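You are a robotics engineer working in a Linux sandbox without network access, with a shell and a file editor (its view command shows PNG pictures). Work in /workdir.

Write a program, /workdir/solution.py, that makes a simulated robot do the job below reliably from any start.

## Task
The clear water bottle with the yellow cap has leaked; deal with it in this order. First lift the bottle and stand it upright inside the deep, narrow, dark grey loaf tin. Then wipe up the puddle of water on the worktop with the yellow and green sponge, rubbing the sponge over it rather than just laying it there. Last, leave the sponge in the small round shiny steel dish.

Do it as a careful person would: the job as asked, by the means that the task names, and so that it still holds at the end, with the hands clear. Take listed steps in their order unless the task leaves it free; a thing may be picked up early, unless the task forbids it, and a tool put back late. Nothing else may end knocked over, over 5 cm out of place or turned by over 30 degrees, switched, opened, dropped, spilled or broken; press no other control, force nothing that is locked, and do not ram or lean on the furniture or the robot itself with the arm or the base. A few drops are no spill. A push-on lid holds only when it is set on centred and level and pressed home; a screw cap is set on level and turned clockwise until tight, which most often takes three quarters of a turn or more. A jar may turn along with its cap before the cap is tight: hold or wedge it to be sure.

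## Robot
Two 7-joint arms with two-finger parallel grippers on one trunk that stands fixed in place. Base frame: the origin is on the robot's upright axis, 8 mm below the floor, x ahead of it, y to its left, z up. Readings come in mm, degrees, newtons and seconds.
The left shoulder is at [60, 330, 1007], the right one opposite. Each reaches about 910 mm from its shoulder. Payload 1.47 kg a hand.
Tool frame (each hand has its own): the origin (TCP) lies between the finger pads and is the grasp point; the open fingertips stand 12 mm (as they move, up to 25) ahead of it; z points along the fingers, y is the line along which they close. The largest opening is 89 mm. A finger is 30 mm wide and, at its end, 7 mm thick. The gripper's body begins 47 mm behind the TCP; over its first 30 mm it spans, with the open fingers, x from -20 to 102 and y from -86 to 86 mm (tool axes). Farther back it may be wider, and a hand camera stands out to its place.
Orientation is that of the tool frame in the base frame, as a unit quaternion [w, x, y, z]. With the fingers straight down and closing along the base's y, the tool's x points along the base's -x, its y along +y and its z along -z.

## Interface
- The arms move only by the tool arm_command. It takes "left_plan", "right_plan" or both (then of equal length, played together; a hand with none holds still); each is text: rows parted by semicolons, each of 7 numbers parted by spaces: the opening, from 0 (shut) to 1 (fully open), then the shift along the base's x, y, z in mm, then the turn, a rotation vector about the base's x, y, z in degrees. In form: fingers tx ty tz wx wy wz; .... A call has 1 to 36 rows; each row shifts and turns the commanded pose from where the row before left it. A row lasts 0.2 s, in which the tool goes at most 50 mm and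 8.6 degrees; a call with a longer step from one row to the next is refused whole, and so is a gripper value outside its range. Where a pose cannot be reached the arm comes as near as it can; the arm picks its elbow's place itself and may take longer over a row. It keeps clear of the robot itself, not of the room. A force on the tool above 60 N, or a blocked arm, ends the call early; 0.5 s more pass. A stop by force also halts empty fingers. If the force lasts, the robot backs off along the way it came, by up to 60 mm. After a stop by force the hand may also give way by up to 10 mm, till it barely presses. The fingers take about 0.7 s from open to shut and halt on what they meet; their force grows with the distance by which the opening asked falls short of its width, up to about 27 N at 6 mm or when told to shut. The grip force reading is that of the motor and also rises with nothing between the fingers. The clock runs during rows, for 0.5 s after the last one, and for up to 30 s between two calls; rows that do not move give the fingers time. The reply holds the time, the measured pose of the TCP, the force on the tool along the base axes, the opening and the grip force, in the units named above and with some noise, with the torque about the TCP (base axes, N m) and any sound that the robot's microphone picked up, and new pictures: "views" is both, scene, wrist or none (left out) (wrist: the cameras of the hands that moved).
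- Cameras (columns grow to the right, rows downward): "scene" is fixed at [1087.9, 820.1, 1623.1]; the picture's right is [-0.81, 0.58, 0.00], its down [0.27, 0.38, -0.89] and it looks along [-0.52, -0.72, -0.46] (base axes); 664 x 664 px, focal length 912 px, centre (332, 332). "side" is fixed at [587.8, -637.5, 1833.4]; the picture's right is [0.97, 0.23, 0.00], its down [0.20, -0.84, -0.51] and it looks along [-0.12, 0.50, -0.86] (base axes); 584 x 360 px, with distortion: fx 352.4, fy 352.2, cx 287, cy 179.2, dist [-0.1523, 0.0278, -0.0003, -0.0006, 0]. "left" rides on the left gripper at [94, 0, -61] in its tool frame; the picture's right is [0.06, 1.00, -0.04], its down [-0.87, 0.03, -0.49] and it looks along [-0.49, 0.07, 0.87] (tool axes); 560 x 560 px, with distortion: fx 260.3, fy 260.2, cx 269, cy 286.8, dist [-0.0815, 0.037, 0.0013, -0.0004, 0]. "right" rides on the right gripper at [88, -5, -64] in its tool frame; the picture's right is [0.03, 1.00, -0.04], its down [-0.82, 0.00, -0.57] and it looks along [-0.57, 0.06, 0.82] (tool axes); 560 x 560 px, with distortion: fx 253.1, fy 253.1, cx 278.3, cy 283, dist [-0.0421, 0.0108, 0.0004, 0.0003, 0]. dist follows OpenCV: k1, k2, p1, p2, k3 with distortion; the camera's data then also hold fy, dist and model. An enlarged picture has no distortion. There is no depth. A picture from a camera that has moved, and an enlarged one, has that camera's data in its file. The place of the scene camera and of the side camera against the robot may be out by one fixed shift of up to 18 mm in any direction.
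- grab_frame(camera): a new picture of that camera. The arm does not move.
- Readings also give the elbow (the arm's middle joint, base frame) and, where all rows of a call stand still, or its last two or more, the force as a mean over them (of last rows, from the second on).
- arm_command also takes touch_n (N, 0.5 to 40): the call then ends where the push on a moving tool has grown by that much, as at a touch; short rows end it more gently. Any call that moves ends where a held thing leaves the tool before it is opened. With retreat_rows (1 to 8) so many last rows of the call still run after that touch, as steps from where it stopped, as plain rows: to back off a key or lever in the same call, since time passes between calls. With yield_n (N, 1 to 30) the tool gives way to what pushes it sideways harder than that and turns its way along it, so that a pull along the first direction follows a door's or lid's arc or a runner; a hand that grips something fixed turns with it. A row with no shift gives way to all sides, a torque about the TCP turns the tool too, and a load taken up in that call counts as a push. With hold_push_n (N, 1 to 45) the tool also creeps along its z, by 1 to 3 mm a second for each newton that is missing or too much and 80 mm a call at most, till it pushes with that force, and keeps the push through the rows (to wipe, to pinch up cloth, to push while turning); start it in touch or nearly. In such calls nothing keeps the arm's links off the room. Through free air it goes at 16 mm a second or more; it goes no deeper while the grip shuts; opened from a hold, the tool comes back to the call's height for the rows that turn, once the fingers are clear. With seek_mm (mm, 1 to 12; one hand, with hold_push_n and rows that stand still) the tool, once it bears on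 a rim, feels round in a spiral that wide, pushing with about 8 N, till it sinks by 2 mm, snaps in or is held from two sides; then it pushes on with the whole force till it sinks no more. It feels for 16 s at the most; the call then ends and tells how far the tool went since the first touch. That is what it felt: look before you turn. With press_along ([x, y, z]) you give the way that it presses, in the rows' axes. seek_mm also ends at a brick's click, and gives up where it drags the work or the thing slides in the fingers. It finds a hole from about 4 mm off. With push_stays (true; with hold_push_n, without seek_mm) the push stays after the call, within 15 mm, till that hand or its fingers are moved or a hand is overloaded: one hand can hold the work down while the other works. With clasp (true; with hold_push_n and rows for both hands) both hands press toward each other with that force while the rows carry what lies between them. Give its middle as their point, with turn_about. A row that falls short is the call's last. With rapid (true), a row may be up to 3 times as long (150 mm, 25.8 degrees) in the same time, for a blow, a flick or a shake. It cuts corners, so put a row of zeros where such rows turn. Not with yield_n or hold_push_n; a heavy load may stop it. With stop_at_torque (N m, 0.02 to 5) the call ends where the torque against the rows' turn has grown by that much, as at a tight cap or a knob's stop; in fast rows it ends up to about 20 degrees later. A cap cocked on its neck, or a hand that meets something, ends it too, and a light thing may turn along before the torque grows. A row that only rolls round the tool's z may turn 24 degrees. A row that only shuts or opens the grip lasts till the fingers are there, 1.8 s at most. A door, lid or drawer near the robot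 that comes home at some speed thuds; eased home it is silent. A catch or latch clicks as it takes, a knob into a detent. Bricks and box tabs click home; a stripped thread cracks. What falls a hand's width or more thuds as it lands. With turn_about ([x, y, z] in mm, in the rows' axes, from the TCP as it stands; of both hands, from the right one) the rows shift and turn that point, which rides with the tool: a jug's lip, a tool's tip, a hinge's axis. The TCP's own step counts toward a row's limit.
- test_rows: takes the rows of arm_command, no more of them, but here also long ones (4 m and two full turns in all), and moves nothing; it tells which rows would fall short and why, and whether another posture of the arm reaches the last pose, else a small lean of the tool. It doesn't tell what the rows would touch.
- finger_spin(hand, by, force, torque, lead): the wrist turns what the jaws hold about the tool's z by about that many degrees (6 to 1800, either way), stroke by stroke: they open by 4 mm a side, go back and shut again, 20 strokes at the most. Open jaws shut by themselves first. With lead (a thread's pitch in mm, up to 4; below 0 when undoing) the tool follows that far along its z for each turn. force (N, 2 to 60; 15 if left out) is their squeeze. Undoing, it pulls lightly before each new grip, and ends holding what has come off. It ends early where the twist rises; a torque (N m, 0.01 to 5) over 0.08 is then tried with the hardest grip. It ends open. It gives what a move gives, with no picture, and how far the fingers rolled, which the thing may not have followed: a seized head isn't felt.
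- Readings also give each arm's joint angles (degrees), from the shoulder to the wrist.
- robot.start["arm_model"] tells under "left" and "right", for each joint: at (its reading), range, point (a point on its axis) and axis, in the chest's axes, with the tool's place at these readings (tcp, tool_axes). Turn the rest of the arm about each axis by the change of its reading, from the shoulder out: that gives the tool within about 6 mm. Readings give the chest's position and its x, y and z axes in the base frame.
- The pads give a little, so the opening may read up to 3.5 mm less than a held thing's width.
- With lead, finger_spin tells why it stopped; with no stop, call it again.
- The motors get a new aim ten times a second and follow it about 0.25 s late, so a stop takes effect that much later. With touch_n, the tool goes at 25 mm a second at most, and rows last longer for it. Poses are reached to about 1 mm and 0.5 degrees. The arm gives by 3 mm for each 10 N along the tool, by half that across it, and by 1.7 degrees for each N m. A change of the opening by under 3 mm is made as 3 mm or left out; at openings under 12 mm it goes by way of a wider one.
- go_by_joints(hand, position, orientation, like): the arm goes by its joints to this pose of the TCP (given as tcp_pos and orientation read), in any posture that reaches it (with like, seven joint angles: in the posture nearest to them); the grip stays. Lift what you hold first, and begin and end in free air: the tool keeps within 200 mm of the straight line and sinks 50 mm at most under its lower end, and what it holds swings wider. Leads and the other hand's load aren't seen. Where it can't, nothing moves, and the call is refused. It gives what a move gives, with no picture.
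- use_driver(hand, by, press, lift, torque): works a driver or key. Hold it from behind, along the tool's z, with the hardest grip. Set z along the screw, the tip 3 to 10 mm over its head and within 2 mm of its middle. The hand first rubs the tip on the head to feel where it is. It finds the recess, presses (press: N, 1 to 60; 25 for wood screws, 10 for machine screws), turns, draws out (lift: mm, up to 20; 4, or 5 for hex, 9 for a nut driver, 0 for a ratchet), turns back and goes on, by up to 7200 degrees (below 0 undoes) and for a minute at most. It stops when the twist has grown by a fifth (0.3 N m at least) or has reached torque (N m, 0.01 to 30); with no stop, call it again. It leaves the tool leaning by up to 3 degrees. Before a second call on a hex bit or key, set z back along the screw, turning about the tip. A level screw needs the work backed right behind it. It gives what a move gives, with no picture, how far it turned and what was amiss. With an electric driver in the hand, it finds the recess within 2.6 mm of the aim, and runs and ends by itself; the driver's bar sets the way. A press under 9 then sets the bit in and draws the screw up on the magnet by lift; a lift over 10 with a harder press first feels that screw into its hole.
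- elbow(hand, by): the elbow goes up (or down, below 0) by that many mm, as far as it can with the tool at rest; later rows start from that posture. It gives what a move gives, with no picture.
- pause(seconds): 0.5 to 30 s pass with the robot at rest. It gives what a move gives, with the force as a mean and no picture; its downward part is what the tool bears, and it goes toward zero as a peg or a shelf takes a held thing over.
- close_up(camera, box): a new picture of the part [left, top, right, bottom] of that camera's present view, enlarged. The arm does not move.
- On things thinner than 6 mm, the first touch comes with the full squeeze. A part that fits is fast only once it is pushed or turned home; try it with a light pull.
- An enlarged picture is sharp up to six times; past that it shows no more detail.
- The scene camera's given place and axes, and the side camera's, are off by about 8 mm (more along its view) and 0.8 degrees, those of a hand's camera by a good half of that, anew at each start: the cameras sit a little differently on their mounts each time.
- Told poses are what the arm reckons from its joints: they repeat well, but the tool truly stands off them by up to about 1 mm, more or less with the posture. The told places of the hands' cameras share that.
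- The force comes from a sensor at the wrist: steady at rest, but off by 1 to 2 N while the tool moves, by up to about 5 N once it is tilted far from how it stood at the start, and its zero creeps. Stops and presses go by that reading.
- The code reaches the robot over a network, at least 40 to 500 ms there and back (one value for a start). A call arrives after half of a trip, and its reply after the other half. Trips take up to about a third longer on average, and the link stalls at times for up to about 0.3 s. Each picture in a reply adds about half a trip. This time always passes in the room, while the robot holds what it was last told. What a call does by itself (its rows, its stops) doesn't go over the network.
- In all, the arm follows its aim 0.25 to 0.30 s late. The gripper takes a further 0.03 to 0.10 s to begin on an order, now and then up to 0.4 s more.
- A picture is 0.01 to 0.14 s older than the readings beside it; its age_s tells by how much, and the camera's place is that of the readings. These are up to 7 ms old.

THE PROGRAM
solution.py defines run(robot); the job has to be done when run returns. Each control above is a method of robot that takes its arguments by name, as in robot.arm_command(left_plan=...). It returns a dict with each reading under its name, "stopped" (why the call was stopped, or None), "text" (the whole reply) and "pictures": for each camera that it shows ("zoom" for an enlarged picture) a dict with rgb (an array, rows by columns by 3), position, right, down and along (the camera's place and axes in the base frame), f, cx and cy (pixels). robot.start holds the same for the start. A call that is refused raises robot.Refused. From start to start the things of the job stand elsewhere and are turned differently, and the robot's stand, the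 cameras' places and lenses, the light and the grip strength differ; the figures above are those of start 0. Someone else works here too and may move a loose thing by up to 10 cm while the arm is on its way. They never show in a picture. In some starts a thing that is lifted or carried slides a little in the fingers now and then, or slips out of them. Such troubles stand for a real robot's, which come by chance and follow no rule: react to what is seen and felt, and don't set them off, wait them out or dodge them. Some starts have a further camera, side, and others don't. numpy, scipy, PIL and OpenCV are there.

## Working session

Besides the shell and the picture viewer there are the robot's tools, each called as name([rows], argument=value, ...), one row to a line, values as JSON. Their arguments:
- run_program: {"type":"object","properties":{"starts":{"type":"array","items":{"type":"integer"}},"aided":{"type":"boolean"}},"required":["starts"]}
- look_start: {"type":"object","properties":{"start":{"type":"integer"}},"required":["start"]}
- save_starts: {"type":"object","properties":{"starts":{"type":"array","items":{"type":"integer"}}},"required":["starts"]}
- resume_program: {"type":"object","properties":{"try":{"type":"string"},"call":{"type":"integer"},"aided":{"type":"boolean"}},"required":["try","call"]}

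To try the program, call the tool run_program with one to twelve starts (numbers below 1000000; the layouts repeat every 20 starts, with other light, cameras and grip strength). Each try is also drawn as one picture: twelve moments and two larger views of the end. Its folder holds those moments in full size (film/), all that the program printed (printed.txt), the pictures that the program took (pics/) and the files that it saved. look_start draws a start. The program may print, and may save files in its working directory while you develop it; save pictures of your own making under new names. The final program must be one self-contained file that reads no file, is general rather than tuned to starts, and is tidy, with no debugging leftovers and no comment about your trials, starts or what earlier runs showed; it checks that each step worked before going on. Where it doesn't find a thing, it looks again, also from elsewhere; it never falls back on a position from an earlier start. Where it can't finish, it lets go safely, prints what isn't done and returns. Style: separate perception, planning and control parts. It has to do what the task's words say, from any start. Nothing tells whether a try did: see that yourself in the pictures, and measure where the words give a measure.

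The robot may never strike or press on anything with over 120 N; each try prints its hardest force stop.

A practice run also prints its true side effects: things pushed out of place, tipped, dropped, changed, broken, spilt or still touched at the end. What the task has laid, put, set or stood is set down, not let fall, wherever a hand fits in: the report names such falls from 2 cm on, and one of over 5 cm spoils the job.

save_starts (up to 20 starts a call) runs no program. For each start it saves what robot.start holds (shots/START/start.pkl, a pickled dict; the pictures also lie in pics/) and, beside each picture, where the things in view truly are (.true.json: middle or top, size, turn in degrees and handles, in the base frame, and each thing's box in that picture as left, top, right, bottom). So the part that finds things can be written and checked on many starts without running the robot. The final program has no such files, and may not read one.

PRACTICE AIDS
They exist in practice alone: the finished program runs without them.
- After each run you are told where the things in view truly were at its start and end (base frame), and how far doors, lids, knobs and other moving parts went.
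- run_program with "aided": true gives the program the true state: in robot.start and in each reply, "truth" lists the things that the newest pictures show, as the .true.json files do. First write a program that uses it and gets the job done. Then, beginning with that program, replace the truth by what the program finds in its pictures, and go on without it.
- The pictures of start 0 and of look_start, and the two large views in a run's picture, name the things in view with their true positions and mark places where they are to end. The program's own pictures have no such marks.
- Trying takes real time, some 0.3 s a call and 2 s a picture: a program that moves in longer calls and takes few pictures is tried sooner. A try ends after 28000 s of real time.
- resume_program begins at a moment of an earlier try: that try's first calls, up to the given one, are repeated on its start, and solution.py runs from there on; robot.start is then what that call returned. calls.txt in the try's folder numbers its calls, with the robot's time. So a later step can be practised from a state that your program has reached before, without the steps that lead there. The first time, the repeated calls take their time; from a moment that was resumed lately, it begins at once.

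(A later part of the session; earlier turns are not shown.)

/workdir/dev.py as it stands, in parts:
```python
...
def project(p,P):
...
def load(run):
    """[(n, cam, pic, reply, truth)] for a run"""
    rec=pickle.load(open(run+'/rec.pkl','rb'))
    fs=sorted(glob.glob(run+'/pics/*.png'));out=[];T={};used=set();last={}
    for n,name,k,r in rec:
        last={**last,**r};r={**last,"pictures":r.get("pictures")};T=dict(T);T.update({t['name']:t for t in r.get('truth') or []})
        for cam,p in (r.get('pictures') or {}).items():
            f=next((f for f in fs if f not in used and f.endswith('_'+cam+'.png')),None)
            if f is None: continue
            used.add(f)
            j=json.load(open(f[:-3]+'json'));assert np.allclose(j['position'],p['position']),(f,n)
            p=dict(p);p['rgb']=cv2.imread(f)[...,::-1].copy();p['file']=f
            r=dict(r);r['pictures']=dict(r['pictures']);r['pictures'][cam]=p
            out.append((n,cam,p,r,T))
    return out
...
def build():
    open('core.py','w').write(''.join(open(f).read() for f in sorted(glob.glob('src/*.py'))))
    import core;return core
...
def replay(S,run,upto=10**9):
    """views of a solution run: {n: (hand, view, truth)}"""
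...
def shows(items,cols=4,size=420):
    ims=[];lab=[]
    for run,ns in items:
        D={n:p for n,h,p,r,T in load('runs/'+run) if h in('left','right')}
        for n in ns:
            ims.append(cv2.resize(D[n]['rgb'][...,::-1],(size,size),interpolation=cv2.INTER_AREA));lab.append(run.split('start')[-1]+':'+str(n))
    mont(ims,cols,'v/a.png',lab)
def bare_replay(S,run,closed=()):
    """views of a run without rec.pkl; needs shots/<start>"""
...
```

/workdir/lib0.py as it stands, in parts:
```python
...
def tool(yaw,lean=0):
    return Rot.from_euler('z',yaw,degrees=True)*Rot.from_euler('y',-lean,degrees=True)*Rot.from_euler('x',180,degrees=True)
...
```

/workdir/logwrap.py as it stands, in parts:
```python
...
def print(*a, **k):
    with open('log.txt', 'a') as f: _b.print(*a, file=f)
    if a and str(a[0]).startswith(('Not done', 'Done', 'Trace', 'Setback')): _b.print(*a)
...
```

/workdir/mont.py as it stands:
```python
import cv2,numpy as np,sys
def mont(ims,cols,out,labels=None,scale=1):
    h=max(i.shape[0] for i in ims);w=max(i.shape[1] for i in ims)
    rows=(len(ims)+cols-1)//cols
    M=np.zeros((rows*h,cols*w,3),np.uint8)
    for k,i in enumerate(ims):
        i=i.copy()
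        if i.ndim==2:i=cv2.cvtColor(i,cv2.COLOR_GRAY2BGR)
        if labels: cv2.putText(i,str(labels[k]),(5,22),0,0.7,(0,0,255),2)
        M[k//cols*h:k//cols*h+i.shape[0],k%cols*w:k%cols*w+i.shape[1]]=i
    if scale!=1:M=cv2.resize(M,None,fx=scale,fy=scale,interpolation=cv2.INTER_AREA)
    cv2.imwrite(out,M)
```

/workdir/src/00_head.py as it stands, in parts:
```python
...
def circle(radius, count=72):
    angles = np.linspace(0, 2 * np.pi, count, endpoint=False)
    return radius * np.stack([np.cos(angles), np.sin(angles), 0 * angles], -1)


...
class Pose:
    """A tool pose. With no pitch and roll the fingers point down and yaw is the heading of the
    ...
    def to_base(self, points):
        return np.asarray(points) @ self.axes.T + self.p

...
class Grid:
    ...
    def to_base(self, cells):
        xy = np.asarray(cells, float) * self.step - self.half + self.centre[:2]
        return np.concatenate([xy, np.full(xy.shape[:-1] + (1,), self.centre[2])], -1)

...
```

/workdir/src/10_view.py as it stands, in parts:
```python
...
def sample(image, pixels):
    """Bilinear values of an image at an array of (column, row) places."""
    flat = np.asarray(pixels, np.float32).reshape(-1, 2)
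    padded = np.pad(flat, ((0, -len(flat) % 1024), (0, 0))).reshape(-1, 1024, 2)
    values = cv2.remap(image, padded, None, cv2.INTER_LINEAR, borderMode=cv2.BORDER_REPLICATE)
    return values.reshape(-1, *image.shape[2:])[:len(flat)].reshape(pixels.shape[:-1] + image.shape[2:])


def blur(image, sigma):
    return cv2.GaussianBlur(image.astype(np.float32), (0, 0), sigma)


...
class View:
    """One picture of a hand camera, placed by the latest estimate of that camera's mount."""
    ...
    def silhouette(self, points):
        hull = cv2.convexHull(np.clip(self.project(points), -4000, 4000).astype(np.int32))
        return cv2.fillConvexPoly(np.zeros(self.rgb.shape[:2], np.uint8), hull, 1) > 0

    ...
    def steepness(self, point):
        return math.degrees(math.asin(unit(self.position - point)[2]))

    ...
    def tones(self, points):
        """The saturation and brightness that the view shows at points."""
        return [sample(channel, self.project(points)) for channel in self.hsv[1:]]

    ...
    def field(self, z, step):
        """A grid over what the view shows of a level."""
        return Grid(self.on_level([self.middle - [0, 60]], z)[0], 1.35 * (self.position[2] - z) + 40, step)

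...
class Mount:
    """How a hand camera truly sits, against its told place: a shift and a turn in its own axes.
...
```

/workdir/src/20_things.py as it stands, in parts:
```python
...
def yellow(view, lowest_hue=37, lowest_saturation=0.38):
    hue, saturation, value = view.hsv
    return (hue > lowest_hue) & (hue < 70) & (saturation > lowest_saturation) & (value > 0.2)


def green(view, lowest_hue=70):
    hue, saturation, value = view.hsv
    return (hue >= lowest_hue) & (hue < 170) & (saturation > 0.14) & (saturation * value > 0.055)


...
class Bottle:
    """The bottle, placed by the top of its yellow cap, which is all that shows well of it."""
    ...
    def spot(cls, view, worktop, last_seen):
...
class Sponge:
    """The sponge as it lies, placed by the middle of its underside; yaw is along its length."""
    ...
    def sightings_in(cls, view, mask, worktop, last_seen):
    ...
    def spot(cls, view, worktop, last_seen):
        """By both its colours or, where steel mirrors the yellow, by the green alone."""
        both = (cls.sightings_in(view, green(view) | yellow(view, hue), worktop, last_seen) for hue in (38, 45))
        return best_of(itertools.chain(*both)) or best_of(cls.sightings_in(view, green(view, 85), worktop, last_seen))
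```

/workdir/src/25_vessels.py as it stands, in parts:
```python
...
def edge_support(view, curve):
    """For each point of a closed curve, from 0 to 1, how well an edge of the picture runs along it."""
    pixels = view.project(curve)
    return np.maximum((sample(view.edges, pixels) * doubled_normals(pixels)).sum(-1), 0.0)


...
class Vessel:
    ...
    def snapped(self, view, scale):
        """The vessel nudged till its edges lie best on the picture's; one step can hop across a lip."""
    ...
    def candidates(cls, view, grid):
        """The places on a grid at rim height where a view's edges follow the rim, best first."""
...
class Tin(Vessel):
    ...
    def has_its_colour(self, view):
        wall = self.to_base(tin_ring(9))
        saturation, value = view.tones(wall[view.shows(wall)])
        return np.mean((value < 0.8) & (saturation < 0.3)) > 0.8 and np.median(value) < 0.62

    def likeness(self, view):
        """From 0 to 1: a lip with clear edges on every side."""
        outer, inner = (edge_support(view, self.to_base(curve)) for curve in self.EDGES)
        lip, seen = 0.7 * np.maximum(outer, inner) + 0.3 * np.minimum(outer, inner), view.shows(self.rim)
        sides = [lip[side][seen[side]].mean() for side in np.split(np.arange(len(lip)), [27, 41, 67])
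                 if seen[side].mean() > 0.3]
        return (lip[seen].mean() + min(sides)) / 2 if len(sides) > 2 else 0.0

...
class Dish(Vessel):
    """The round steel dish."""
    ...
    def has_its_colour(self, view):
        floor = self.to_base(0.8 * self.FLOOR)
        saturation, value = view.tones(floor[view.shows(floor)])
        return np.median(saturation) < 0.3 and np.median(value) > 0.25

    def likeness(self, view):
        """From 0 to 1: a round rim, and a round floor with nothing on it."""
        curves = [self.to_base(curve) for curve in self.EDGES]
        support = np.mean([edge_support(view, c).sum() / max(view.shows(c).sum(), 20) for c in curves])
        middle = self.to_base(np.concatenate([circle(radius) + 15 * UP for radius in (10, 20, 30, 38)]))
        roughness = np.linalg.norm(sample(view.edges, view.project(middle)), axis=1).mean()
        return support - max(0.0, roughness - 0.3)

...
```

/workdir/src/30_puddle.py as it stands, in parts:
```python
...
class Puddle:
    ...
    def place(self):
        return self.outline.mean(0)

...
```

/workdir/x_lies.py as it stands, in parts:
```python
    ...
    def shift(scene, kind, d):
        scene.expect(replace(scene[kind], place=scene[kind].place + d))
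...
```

run_program(starts=[400,421,442,463,484,505,526,547,568,589])

```text
start 400: the program ran to its end; ended at 259 s after 90 calls; force stops 0; side effects: none; picture: runs/018_start400/film.png
truly, at the start (base frame, mm): water bottle middle [544.0, -491.0, 1021.0], turned 51.0 degrees; loaf tin middle [559.0, -154.0, 956.0], turned -1.0 degrees; sponge middle [743.0, 88.0, 939.0]; steel parts dish middle [569.0, 178.0, 938.0], turned 178.0 degrees
truly, at the end (base frame, mm): water bottle middle [560.0, -154.0, 1020.0], turned 82.0 degrees; loaf tin middle [559.0, -154.0, 956.0], turned -1.0 degrees; sponge middle [567.0, 177.0, 943.0]; steel parts dish middle [569.0, 178.0, 938.0], turned 178.0 degrees; baking tray middle [533.0, -473.0, 932.0], turned -95.0 degrees; lid middle [560.0, -154.0, 1112.0], turned 82.0 degrees
truly, parts that move: multimeter dial turns from 0 (shut) to 120 (open) degrees: 0 at the start, 0 to 0 on the way, 0 at the end
Done.

start 421: the program ran to its end; ended at 274 s after 100 calls; force stops 0; side effects: none; picture: runs/018_start421/film.png
truly, at the start (base frame, mm): water bottle middle [607.0, -290.0, 1005.0], turned 172.0 degrees; loaf tin middle [544.0, -111.0, 942.0], turned 12.0 degrees; sponge middle [793.0, 120.0, 926.0]; steel parts dish middle [539.0, 288.0, 925.0], turned 126.0 degrees; lid middle [607.0, -290.0, 1094.0], turned 172.0 degrees
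truly, at the end (base frame, mm): water bottle middle [542.0, -111.0, 1005.0], turned -155.0 degrees; loaf tin middle [544.0, -111.0, 942.0], turned 12.0 degrees; sponge middle [535.0, 289.0, 930.0]; steel parts dish middle [539.0, 288.0, 925.0], turned 126.0 degrees; baking tray middle [554.0, -423.0, 919.0], turned -91.0 degrees
truly, parts that move: multimeter dial turns from 0 (shut) to 120 (open) degrees: 0 at the start, 0 to 0 on the way, 0 at the end
Done.

start 442: the program ran to its end; ended at 94 s after 48 calls; force stops 0; side effects: sponge was laid on the spill, not wiped over it; picture: runs/018_start442/film.png
truly, at the start (base frame, mm): water bottle middle [455.0, -511.0, 1018.0], turned -132.0 degrees; loaf tin middle [547.0, -137.0, 950.0], turned -13.0 degrees; sponge middle [716.0, 114.0, 931.0]; steel parts dish middle [544.0, 294.0, 931.0], turned 86.0 degrees; lid middle [455.0, -511.0, 1114.0], turned -132.0 degrees
truly, at the end (base frame, mm): water bottle middle [455.0, -511.0, 1018.0], turned -132.0 degrees; loaf tin middle [547.0, -137.0, 950.0], turned -13.0 degrees; sponge middle [716.0, 114.0, 931.0]; steel parts dish middle [544.0, 294.0, 931.0], turned 86.0 degrees; lid middle [455.0, -511.0, 1114.0], turned -132.0 degrees; baking tray middle [545.0, -458.0, 925.0], turned -90.0 degrees
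Setback: the bottle is not where it was
Setback: the bottle is not where it was
Setback: the bottle is not where it was
Setback: the bottle is not where it was
Setback: the bottle is not where it was
Setback: the bottle is not where it was
Not done: stand the bottle in the tin; wipe up the puddle; leave the sponge in the dish; see that the bottle still stands in the tin

start 463: the program ran to its end; ended at 274 s after 98 calls; force stops 0; side effects: none; picture: runs/018_start463/film.png
truly, at the start (base frame, mm): water bottle middle [468.0, -534.0, 1010.0], turned -90.0 degrees; loaf tin middle [565.0, -179.0, 944.0], turned -1.0 degrees; sponge middle [782.0, 65.0, 927.0]; steel parts dish middle [554.0, 175.0, 926.0], turned 41.0 degrees
truly, at the end (base frame, mm): water bottle middle [565.0, -179.0, 1010.0], turned -45.0 degrees; loaf tin middle [565.0, -179.0, 944.0], turned -1.0 degrees; sponge middle [552.0, 174.0, 931.0]; steel parts dish middle [555.0, 175.0, 926.0], turned 41.0 degrees; lid middle [565.0, -179.0, 1103.0], turned -45.0 degrees; baking tray middle [551.0, -495.0, 920.0], turned -92.0 degrees
truly, parts that move: tool drawer slides from 0 (shut) to 400 (open) mm: 0 at the start, 0 to 0 on the way, 0 at the end; multimeter dial turns from 0 (shut) to 120 (open) degrees: 0 at the start, 0 to 0 on the way, 0 at the end; spare pack release button turns from 0 (shut) to 14 (open) degrees: -0 at the start, -0 to -0 on the way, -0 at the end; spares drawer slides from 0 (shut) to 400 (open) mm: 0 at the start, 0 to 0 on the way, 0 at the end
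Done.

start 484: the program ran to its end; ended at 321 s after 127 calls; force stops 0; side effects: none; picture: runs/018_start484/film.png
truly, at the start (base frame, mm): water bottle middle [698.0, 146.0, 1019.0], turned 158.0 degrees; loaf tin middle [479.0, 294.0, 954.0], turned -121.0 degrees; sponge middle [523.0, 689.0, 937.0]; steel parts dish middle [124.0, 634.0, 937.0], turned -116.0 degrees; cross screwdriver middle [516.0, 564.0, 936.0], turned 14.0 degrees
truly, at the end (base frame, mm): water bottle middle [482.0, 295.0, 1019.0], turned 173.0 degrees; loaf tin middle [479.0, 294.0, 954.0], turned -121.0 degrees; sponge middle [125.0, 632.0, 941.0]; steel parts dish middle [124.0, 634.0, 937.0], turned -116.0 degrees; lid middle [482.0, 295.0, 1110.0], turned 173.0 degrees; cross screwdriver middle [516.0, 564.0, 936.0], turned 14.0 degrees
truly, parts that move: multimeter dial turns from 0 (shut) to 120 (open) degrees: 0 at the start, 0 to 0 on the way, 0 at the end; tool drawer slides from 0 (shut) to 400 (open) mm: 0 at the start, 0 to 0 on the way, 0 at the end; spare pack release button turns from 0 (shut) to 14 (open) degrees: -0 at the start, -0 to -0 on the way, -0 at the end; spares drawer slides from 0 (shut) to 400 (open) mm: 0 at the start, 0 to 0 on the way, 0 at the end
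Done.

start 505: the program ran to its end; ended at 267 s after 89 calls; force stops 0; side effects: none; picture: runs/018_start505/film.png
truly, at the start (base frame, mm): water bottle middle [559.0, -403.0, 1016.0], turned 127.0 degrees; loaf tin middle [457.0, -117.0, 952.0], turned -162.0 degrees; sponge middle [690.0, 152.0, 935.0]; steel parts dish middle [482.0, 392.0, 935.0], turned 63.0 degrees; lid middle [559.0, -403.0, 1106.0], turned 127.0 degrees; oven temperature sensor middle [645.0, -153.0, 925.0], turned -60.0 degrees; cross screwdriver middle [672.0, 58.0, 933.0], turned 7.0 degrees; baking tray middle [502.0, -424.0, 928.0], turned -89.0 degrees
truly, at the end (base frame, mm): water bottle middle [457.0, -114.0, 1015.0], turned 170.0 degrees; loaf tin middle [457.0, -117.0, 952.0], turned -162.0 degrees; sponge middle [479.0, 393.0, 939.0]; steel parts dish middle [482.0, 392.0, 935.0], turned 63.0 degrees; baking tray middle [502.0, -424.0, 928.0], turned -89.0 degrees; lid middle [457.0, -114.0, 1105.0], turned 170.0 degrees
truly, parts that move: tool drawer slides from 0 (shut) to 400 (open) mm: 0 at the start, 0 to 0 on the way, 0 at the end; multimeter dial turns from 0 (shut) to 120 (open) degrees: 0 at the start, 0 to 0 on the way, 0 at the end; spare pack release button turns from 0 (shut) to 14 (open) degrees: -0 at the start, -0 to -0 on the way, -0 at the end; spares drawer slides from 0 (shut) to 400 (open) mm: 0 at the start, 0 to 0 on the way, 0 at the end
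Done.

start 526: the program ran to its end; ended at 267 s after 89 calls; force stops 0; side effects: none; picture: runs/018_start526/film.png
truly, at the start (base frame, mm): water bottle middle [527.0, -446.0, 1009.0], turned -172.0 degrees; loaf tin middle [506.0, -169.0, 943.0], turned 158.0 degrees; sponge middle [653.0, 84.0, 924.0]; steel parts dish middle [493.0, 174.0, 924.0], turned 80.0 degrees; lid middle [527.0, -446.0, 1104.0], turned -172.0 degrees
truly, at the end (base frame, mm): water bottle middle [507.0, -169.0, 1010.0], turned -142.0 degrees; loaf tin middle [506.0, -169.0, 943.0], turned 158.0 degrees; sponge middle [493.0, 173.0, 928.0]; steel parts dish middle [493.0, 174.0, 924.0], turned 80.0 degrees; lid middle [507.0, -169.0, 1104.0], turned -142.0 degrees; baking tray middle [509.0, -469.0, 916.0], turned -94.0 degrees
truly, parts that move: multimeter dial turns from 0 (shut) to 120 (open) degrees: 0 at the start, 0 to 0 on the way, 0 at the end
Done.

start 547: the program ran to its end; ended at 330 s after 100 calls; force stops 0; side effects: none; picture: runs/018_start547/film.png
truly, at the start (base frame, mm): water bottle middle [435.0, -446.0, 1015.0], turned 117.0 degrees; loaf tin middle [514.0, -89.0, 951.0], turned 8.0 degrees; sponge middle [750.0, 140.0, 935.0]; steel parts dish middle [478.0, 338.0, 934.0], turned -29.0 degrees; lid middle [435.0, -446.0, 1105.0], turned 117.0 degrees; baking tray middle [517.0, -391.0, 927.0], turned -89.0 degrees
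truly, at the end (base frame, mm): water bottle middle [516.0, -88.0, 1015.0], turned 162.0 degrees; loaf tin middle [514.0, -89.0, 951.0], turned 8.0 degrees; sponge middle [476.0, 338.0, 939.0]; steel parts dish middle [478.0, 338.0, 934.0], turned -29.0 degrees; baking tray middle [517.0, -391.0, 927.0], turned -89.0 degrees
truly, parts that move: tool drawer slides from 0 (shut) to 400 (open) mm: 0 at the start, 0 to 0 on the way, 0 at the end; multimeter dial turns from 0 (shut) to 120 (open) degrees: 0 at the start, 0 to 0 on the way, 0 at the end; spare pack release button turns from 0 (shut) to 14 (open) degrees: -0 at the start, -0 to -0 on the way, -0 at the end; spares drawer slides from 0 (shut) to 400 (open) mm: 0 at the start, 0 to 0 on the way, 0 at the end
Done.

start 568: the program ran to its end; ended at 288 s after 101 calls; force stops 0; side effects: none; picture: runs/018_start568/film.png
truly, at the start (base frame, mm): water bottle middle [59.0, -648.0, 1007.0], turned 0.0 degrees; loaf tin middle [331.0, -436.0, 940.0], turned -20.0 degrees; sponge middle [706.0, -430.0, 921.0]; steel parts dish middle [514.0, -123.0, 921.0], turned 35.0 degrees; lid middle [59.0, -648.0, 1103.0], turned 0.0 degrees; baking tray middle [130.0, -687.0, 914.0], turned -128.0 degrees
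truly, at the end (base frame, mm): water bottle middle [331.0, -436.0, 1007.0], turned 74.0 degrees; loaf tin middle [331.0, -436.0, 940.0], turned -20.0 degrees; sponge middle [511.0, -122.0, 925.0]; steel parts dish middle [514.0, -123.0, 921.0], turned 35.0 degrees; lid middle [331.0, -436.0, 1103.0], turned 74.0 degrees; oven temperature sensor middle [420.0, -579.0, 911.0], turned -140.0 degrees; cross screwdriver middle [564.0, -427.0, 921.0], turned -74.0 degrees; black lead plug middle [540.0, -695.0, 951.0], turned -128.0 degrees; red lead plug middle [519.0, -722.0, 951.0], turned -128.0 degrees; new thermal fuse middle [307.0, -749.0, 911.0], turned -107.0 degrees
truly, parts that move: multimeter dial turns from 0 (shut) to 120 (open) degrees: 0 at the start, 0 to 0 on the way, 0 at the end; spare pack release button turns from 0 (shut) to 14 (open) degrees: -0 at the start, -0 to -0 on the way, -0 at the end; spares drawer slides from 0 (shut) to 400 (open) mm: 0 at the start, 0 to 0 on the way, 0 at the end
Done.

start 589: the program ran to its end; ended at 260 s after 88 calls; force stops 0; side effects: none; picture: runs/018_start589/film.png
truly, at the start (base frame, mm): water bottle middle [461.0, -322.0, 1017.0], turned -46.0 degrees; loaf tin middle [533.0, -96.0, 949.0], turned 19.0 degrees; sponge middle [736.0, 138.0, 931.0]; steel parts dish middle [524.0, 234.0, 930.0], turned 4.0 degrees; lid middle [461.0, -322.0, 1113.0], turned -46.0 degrees
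truly, at the end (base frame, mm): water bottle middle [533.0, -92.0, 1017.0], turned -16.0 degrees; loaf tin middle [533.0, -96.0, 949.0], turned 19.0 degrees; sponge middle [523.0, 234.0, 935.0]; steel parts dish middle [524.0, 234.0, 930.0], turned 4.0 degrees; baking tray middle [548.0, -413.0, 924.0], turned -87.0 degrees
truly, parts that move: multimeter dial turns from 0 (shut) to 120 (open) degrees: 0 at the start, 0 to 0 on the way, 0 at the end
Done.
```

save_starts(starts=[400,421,442,463,484,505,526,547,568,589])

```text
shots/400: start.pkl, pics/000_scene.true.json, pics/000_right.true.json, pics/000_left.true.json, pics/000_side.true.json
shots/421: start.pkl, pics/000_scene.true.json, pics/000_right.true.json, pics/000_left.true.json, pics/000_side.true.json
shots/442: start.pkl, pics/000_scene.true.json, pics/000_right.true.json, pics/000_left.true.json, pics/000_side.true.json
shots/463: start.pkl, pics/000_scene.true.json, pics/000_right.true.json, pics/000_left.true.json, pics/000_side.true.json
shots/484: start.pkl, pics/000_scene.true.json, pics/000_right.true.json, pics/000_left.true.json, pics/000_side.true.json
shots/505: start.pkl, pics/000_scene.true.json, pics/000_right.true.json, pics/000_left.true.json, pics/000_side.true.json
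shots/526: start.pkl, pics/000_scene.true.json, pics/000_right.true.json, pics/000_left.true.json, pics/000_side.true.json
shots/547: start.pkl, pics/000_scene.true.json, pics/000_right.true.json, pics/000_left.true.json, pics/000_side.true.json
shots/568: start.pkl, pics/000_scene.true.json, pics/000_right.true.json, pics/000_left.true.json, pics/000_side.true.json
shots/589: start.pkl, pics/000_scene.true.json, pics/000_right.true.json, pics/000_left.true.json, pics/000_side.true.json
```

```bash
cd /workdir && export OMP_NUM_THREADS=1 OPENBLAS_NUM_THREADS=1 && ls runs/018_start442/pics/*.png | xargs -n1 basename | tr '\n' ' '; rm -f v/a.png; python - <<'E'
from dev import *
fs=[f for f in sorted(glob.glob('runs/018_start442/pics/*.png')) if 'right' in f][:8]
mont([cv2.resize(cv2.imread(f),(420,420),interpolation=cv2.INTER_AREA) for f in fs],4,'v/a.png',[os.path.basename(f) for f in fs])
E
```

```text
000_left.png 000_right.png 000_scene.png 000_side.png 005_right.png 009_left.png 012_left.png 015_right.png 018_right.png 020_right.png 023_right.png 025_right.png 028_right.png 030_right.png 033_right.png 035_right.png 038_right.png 040_right.png 043_right.png 045_right.png 048_right.png 050_right.png 053_right.png 055_right.png 058_right.png 060_right.png 
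```

View /workdir/v/a.png

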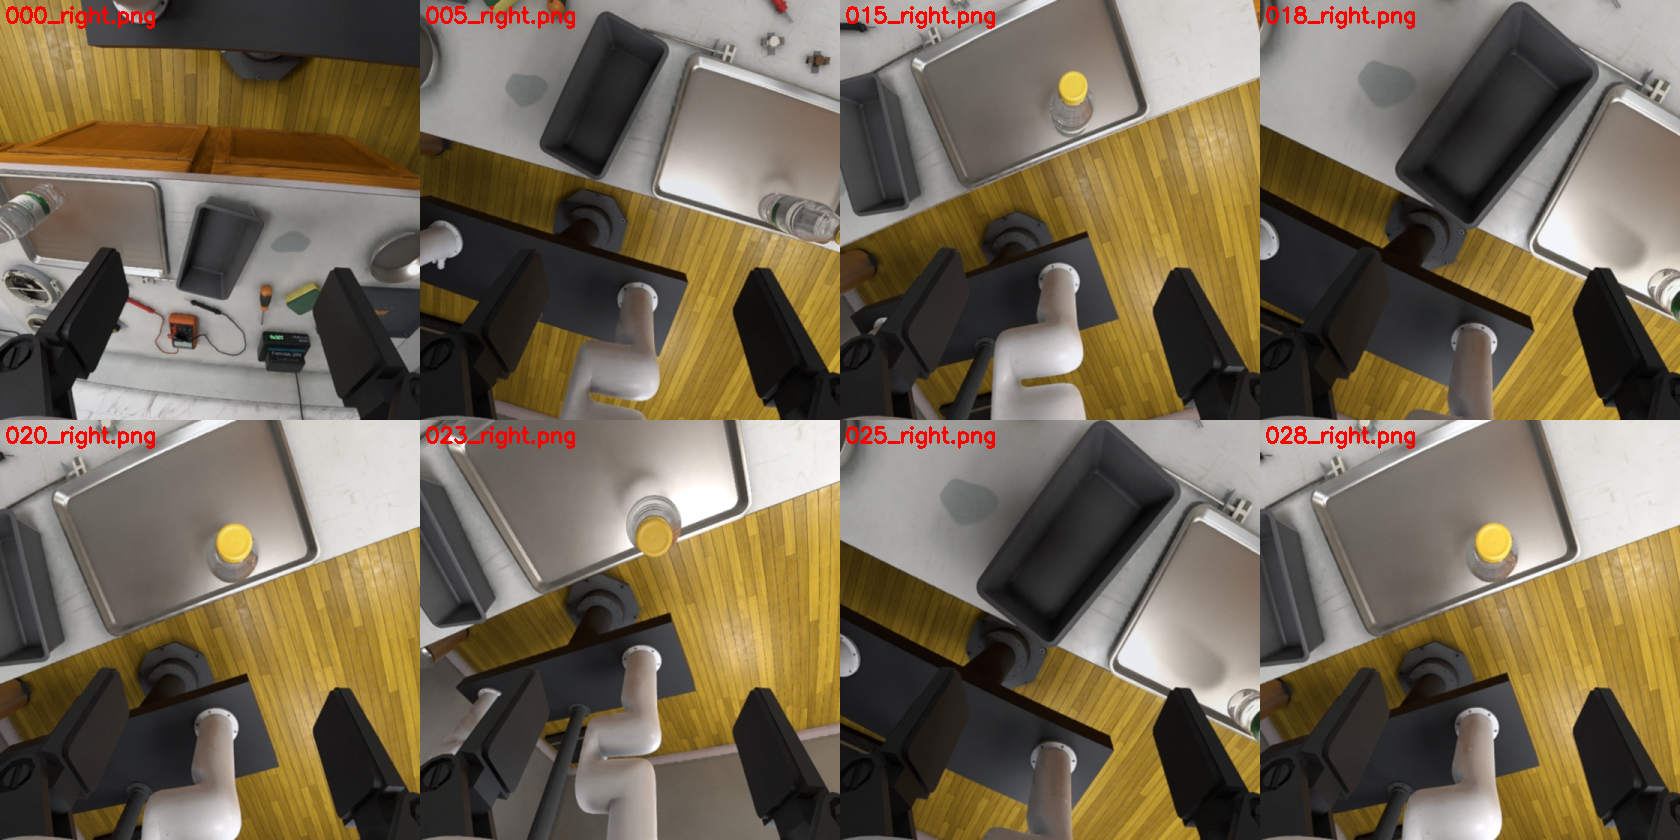

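```bash
cd /workdir && export OMP_NUM_THREADS=1 OPENBLAS_NUM_THREADS=1 && rm -f v/a.png; python - <<'E'
from dev import *
S=build();V=bare_replay(S,'runs/018_start442')
last=S.Bottle(np.array([455.,-511,1120]))
for n in (15,20,23,28,30,35,38):
    s=S.Bottle.spot(V[n],914,last);print(n,round(V[n].tool.pitch),s and (s.thing.place,round(s.merit,3)))
v=V[23];h,s,val=v.hsv;m=v.silhouette(last.solid)
print('cap',[np.percentile(c[m],[10,50,90]).round(2).tolist() for c in v.hsv]);print('floor',[np.percentile(c[200:260,330:450],[10,50,90]).round(2).tolist() for c in v.hsv])
ims=[cv2.resize(cv2.cvtColor(S.yellow(v,k,.4).astype(np.uint8)*255,cv2.COLOR_GRAY2BGR),(240,240)) for k in (35,39,43,47)];lab=['442 hue>%d'%k for k in (35,39,43,47)]
fs=sorted(glob.glob('runs/018_start484/pics/*.png'))[4:28]
mont(ims+[cv2.resize(cv2.imread(f),(240,240),interpolation=cv2.INTER_AREA) for f in fs],7,'v/a.png',lab+[os.path.basename(f)[:5] for f in fs])
E
```

```text
15 20 (array([ 452.7, -509.1, 1129.9]), np.float64(0.049))
20 20 (array([ 453.6, -510. , 1131. ]), np.float64(0.051))
23 0 None
28 20 (array([ 454.2, -510.7, 1123.9]), np.float64(0.053))
30 0 None
35 20 (array([ 453.5, -509.9, 1130.5]), np.float64(0.051))
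38 0 None
cap [[44.26, 45.46, 45.95], [0.55, 0.63, 0.67], [1.04, 1.18, 1.24]]
floor [[43.11, 44.61, 45.83], [0.58, 0.63, 0.67], [0.94, 1.07, 1.2]]
```

View /workdir/v/a.png

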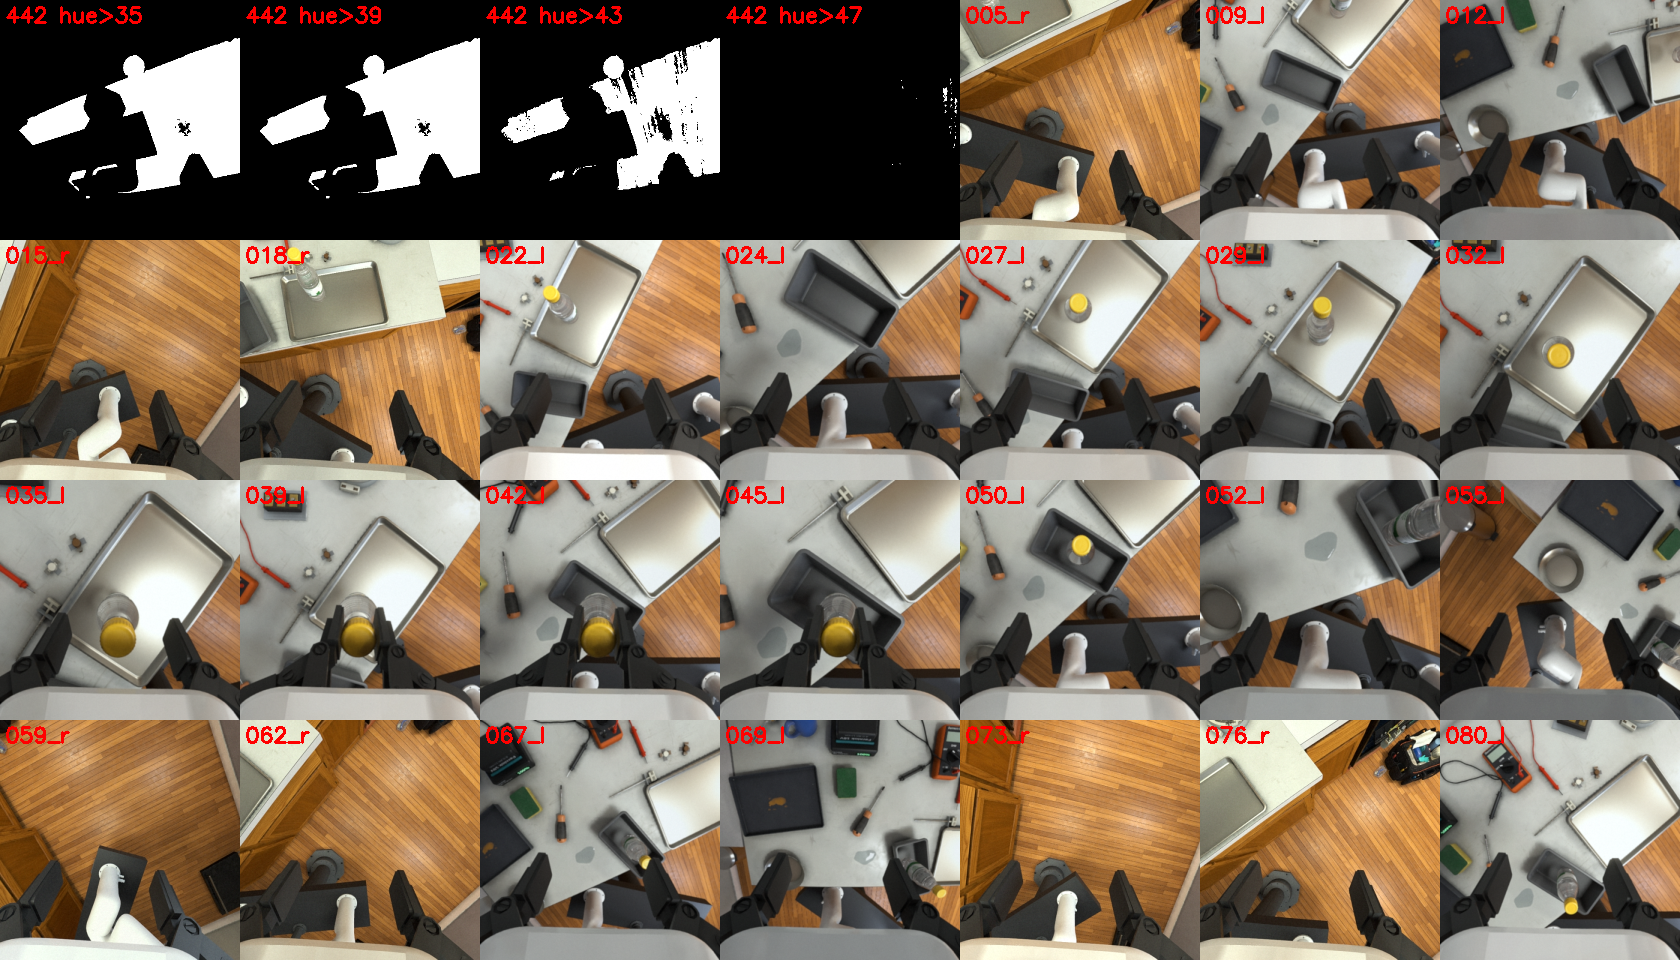

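```bash
cd /workdir && export OMP_NUM_THREADS=1 OPENBLAS_NUM_THREADS=1 && rm -f v/a.png; ls runs/018_start484/pics/*.png | xargs -n1 basename | tail -14| tr '\n' ' '; python - <<'E'
from dev import *
S=build();V=bare_replay(S,'runs/018_start484',closed=(39,42,45));ims=[];lab=[]
for n in [k for k in V if isinstance(k,int) and 66<k<95 and V[k].shows(np.array([[523,689,937.]]))[0]]:
    v=V[n];c=v.project(np.array([523,689,937.])).astype(int)
    print(n,'spot',(lambda s:s and round(s.merit,3))(S.Sponge.spot(v,914,None)))
    for nm,m in (('38',S.green(v)|S.yellow(v,38)),('45',S.green(v)|S.yellow(v,45)),('g',S.green(v,85))):
        print('   ',nm,[(s.thing.place[:2].round().tolist(),round(float(s.merit),3)) for s in S.Sponge.sightings_in(v,m,914,None)])
    crop=lambda im:cv2.resize(cv2.getRectSubPix(np.ascontiguousarray(im),(140,140),tuple(map(float,c))),(280,280),interpolation=0)
    mk=np.zeros_like(v.rgb);mk[S.green(v)]=(0,160,0);mk[S.green(v,85)]=(0,255,0);mk[S.yellow(v,38)]=(0,255,255)
    ims+=[crop(v.rgb[...,::-1]),crop(mk)];lab+=[n,n]
    m=v.silhouette(np.array([523,689,953.])+S.circle(20));print('   top hsv',[np.percentile(x[m],[10,50,90]).round(2).tolist() for x in v.hsv], 'white',(S.blur(v.rgb,.7)/v.colour)[100,100])
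mont(ims,6,'v/a.png',lab)
E
```

```text
088_right.png 092_left.png 094_left.png 096_left.png 099_left.png 102_left.png 107_left.png 114_left.png 143_left.png 145_left.png 148_left.png 150_left.png 156_left.png 158_left.png 67 spot 0.03
    38 [([524.0, 693.0], 0.03), ([524.0, 693.0], -0.017), ([526.0, 683.0], -0.023)]
    45 [([524.0, 693.0], 0.03), ([524.0, 693.0], -0.017), ([526.0, 683.0], -0.023)]
    g [([522.0, 699.0], 0.001), ([522.0, 699.0], -0.045), ([524.0, 688.0], -0.035)]
   top hsv [[135.23, 136.68, 138.16], [0.41, 0.44, 0.46], [0.32, 0.33, 0.35]] white [190.7 192.8 184.7]
69 spot 0.028
    38 [([525.0, 690.0], 0.028), ([525.0, 690.0], -0.018), ([520.0, 689.0], -0.009)]
    45 [([525.0, 690.0], 0.028), ([525.0, 690.0], -0.018), ([520.0, 689.0], -0.009)]
    g [([525.0, 691.0], 0.028), ([525.0, 691.0], -0.018), ([521.0, 689.0], -0.011)]
   top hsv [[134.63, 135.91, 137.07], [0.42, 0.45, 0.47], [0.39, 0.4, 0.42]] white [175.9 179.2 171.6]
80 spot None
    38 []
    45 []
    g []
   top hsv [[134.39, 136.29, 138.14], [0.38, 0.41, 0.42], [0.27, 0.28, 0.29]] white [206.1 209.  200.1]
```

View /workdir/v/a.png

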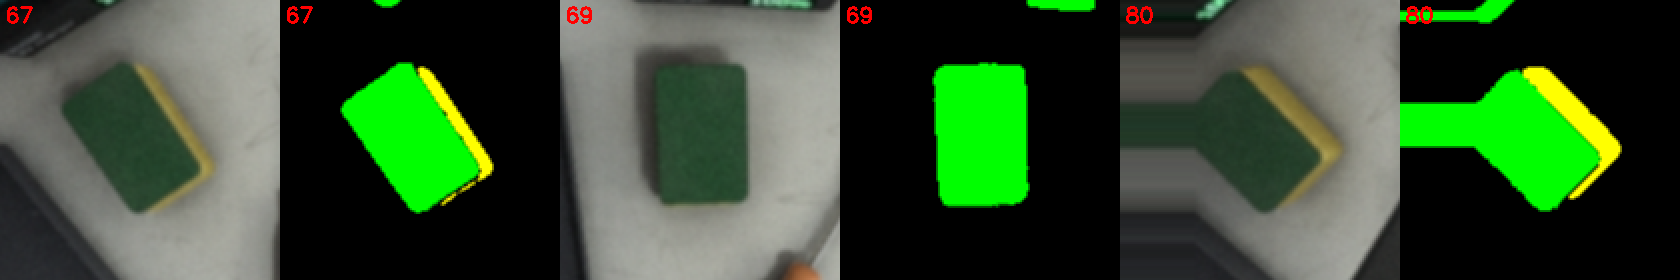

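```bash
cd /workdir && export OMP_NUM_THREADS=1 OPENBLAS_NUM_THREADS=1 && rm -f v/a.png; python - <<'E'
from dev import *
S=build();V=bare_replay(S,'runs/018_start484',closed=(39,42,45));ims=[];lab=[]
d=S.Dish(np.array([124,634,914.]))
for n in [k for k in V if isinstance(k,int) and k<100 and V[k].shows(d.place[None])[0]]:
    v=V[n];c=v.project(d.place+[0,0,20]);e=d.snapped(v,1.0)
    s=S.Dish.spot(v,914,None)
    fl=e.to_base(.8*e.FLOOR);sat,val=v.tones(fl)
    mid=e.to_base(np.concatenate([S.circle(r)+15*S.UP for r in (10,20,30,38)]))
    print(n,'spot',s and (s.thing.place,round(s.merit,3)),'rimshown %.2f steep %.0f like %.2f'%(v.shows(e.rim).mean(),v.steepness(e.place),e.likeness(v)),[round(float(S.edge_support(v,e.to_base(k)).mean()),2) for k in e.EDGES],'rough %.2f'%np.linalg.norm(S.sample(v.edges,v.project(mid)),axis=1).mean(),'sat %.2f val %.2f'%(np.median(sat),np.median(val)),(S.blur(v.rgb,.7)/v.colour)[100,100],e.place,round(e.scale,2))
    print('    cands',[(k.place[:2].round().tolist(),bool(v.shows(k.rim).mean()>.75 and k.has_its_colour(v))) for k in list(S.Dish.candidates(v,v.field(946,4.)))[:4]])
    im=cv2.resize(cv2.getRectSubPix(np.ascontiguousarray(v.rgb[...,::-1]),(200,200),tuple(map(float,c))),(400,400))
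    for k in e.EDGES:
        for p in (v.project(e.to_base(k))[::3]-c+100)*2: cv2.circle(im,tuple(p.astype(int)),1,(0,0,255),-1)
    ims.append(im);lab.append(n)
mont(ims,4,'v/a.png',lab)
E
```

```text
12 spot None rimshown 0.72 steep 58 like 0.77 [0.58, 0.54] rough 0.18 sat 0.15 val 0.40 [170.  172.8 165.3] [127.2 640.6 914. ] 1.04
    cands [([128.0, 646.0], False), ([108.0, 434.0], False), ([144.0, 402.0], True), ([152.0, 614.0], True)]
52 spot None rimshown 0.62 steep 48 like 0.74 [0.5, 0.61] rough 0.19 sat 0.10 val 0.42 [172.  174.9 167.5] [118.5 635.7 914. ] 0.99
    cands [([159.0, 632.0], False), ([135.0, 632.0], False), ([131.0, 416.0], False), ([351.0, 396.0], True)]
55 spot (array([124.3, 633.9, 914. ]), np.float64(0.153)) rimshown 1.00 steep 86 like 0.81 [0.84, 0.77] rough 0.24 sat 0.11 val 0.67 [168.3 170.5 162.8] [124. 634. 914.] 1.02
    cands [([118.0, 653.0], True), ([122.0, 637.0], True), ([522.0, 665.0], False), ([66.0, 241.0], True)]
82 spot None rimshown 0.72 steep 49 like 0.74 [0.54, 0.58] rough 0.22 sat 0.10 val 0.41 [178.2 180.7 173.1] [124.7 642.1 914. ] 1.0
    cands [([-6.0, 321.0], True), ([126.0, 641.0], False), ([470.0, 277.0], True), ([146.0, 597.0], False)]
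92 spot (array([122.4, 635.9, 914. ]), np.float64(0.207)) rimshown 1.00 steep 72 like 0.85 [0.87, 0.84] rough 0.15 sat 0.15 val 0.49 [173.7 176.6 168.6] [122.2 636.2 914. ] 1.02
    cands [([123.0, 638.0], True), ([151.0, 626.0], True), ([31.0, 246.0], True), ([67.0, 430.0], False)]
94 spot (array([123.5, 633.9, 914. ]), np.float64(0.205)) rimshown 1.00 steep 87 like 0.86 [0.9, 0.82] rough 0.18 sat 0.12 val 0.64 [170.4 173.2 166. ] [124. 634. 914.] 1.03
    cands [([123.0, 634.0], True), ([119.0, 654.0], True), ([39.0, 530.0], False), ([39.0, 478.0], False)]
```

View /workdir/v/a.png

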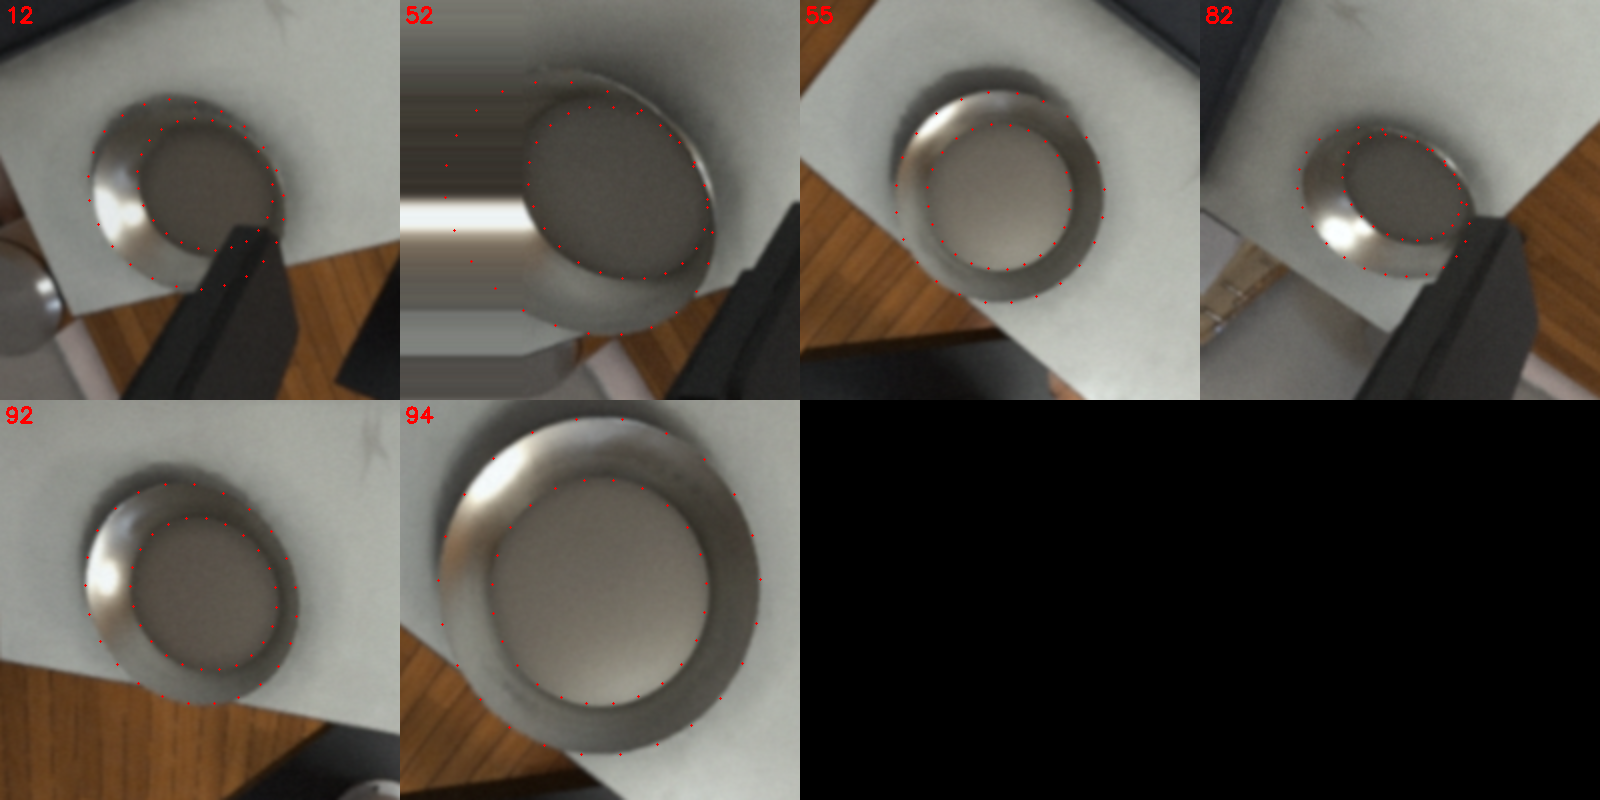

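```bash
cd /workdir && export OMP_NUM_THREADS=1 OPENBLAS_NUM_THREADS=1 && cat > t_bank.py <<'E'
"""bank of far views with truth, for detector benchmarks"""
from dev import *
S=build();B=[]
for run in sorted(glob.glob('runs/0*')):
    k=int(run.split('start')[-1])%20
    if run[5:8] in('001','002','003','016'): continue
    try:
        if os.path.exists(run+'/rec.pkl'): V={n:x[1] for n,x in replay(S,run).items()};F={ (n if n else h):p['file'] for n,h,p,r,T in load(run) if h in('left','right')}
        elif os.path.exists('shots/'+run.split('start')[-1]):
            V=bare_replay(S,run);F={n:glob.glob(run+'/pics/%03d_*.png'%n)[0] for n in V if isinstance(n,int)}
        else: continue
    except Exception as e: print(run,e);continue
    for n,v in V.items():
        if isinstance(n,int) and v.opening>87 and v.tool.p[2]>1150:
            B.append(dict(run=run,n=n,k=k,file=F[n],tool=(v.tool.p,v.tool.yaw,v.tool.pitch,v.tool.roll),shift=v.mount.shift,turn=v.mount.turn))
pickle.dump(B,open('bank.pkl','wb'));print(len(B))
E
cat >> dev.py <<'E'
def bank_view(S,b):
    p=json.load(open(b['file'][:-3]+'json'));p['rgb']=cv2.imread(b['file'])[...,::-1].copy();m=S.Mount();m.shift,m.turn=b['shift'],b['turn']
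    return S.View(p,S.Pose(*b['tool']),88.8,m)
E
python - <<'E'
from dev import *
import time
S=build();V=bare_replay(S,'runs/018_start484',closed=(39,42,45));v=V[55];s0=v.mount.shift.copy();r=np.random.default_rng(0);ok=[];t=time.time()
for i in range(30):
    v.mount.shift=s0+r.normal(0,1,3);v.middle=v.middle+r.normal(0,.5,2);ok.append(S.Dish.spot(v,914,None) is not None)
print(np.mean(ok),(time.time()-t)/30)
E
time python t_bank.py
```

```text
0.7666666666666667 0.25626220703125
1325
real	7m58.110s
user	8m15.217s
sys	0m42.370s
```

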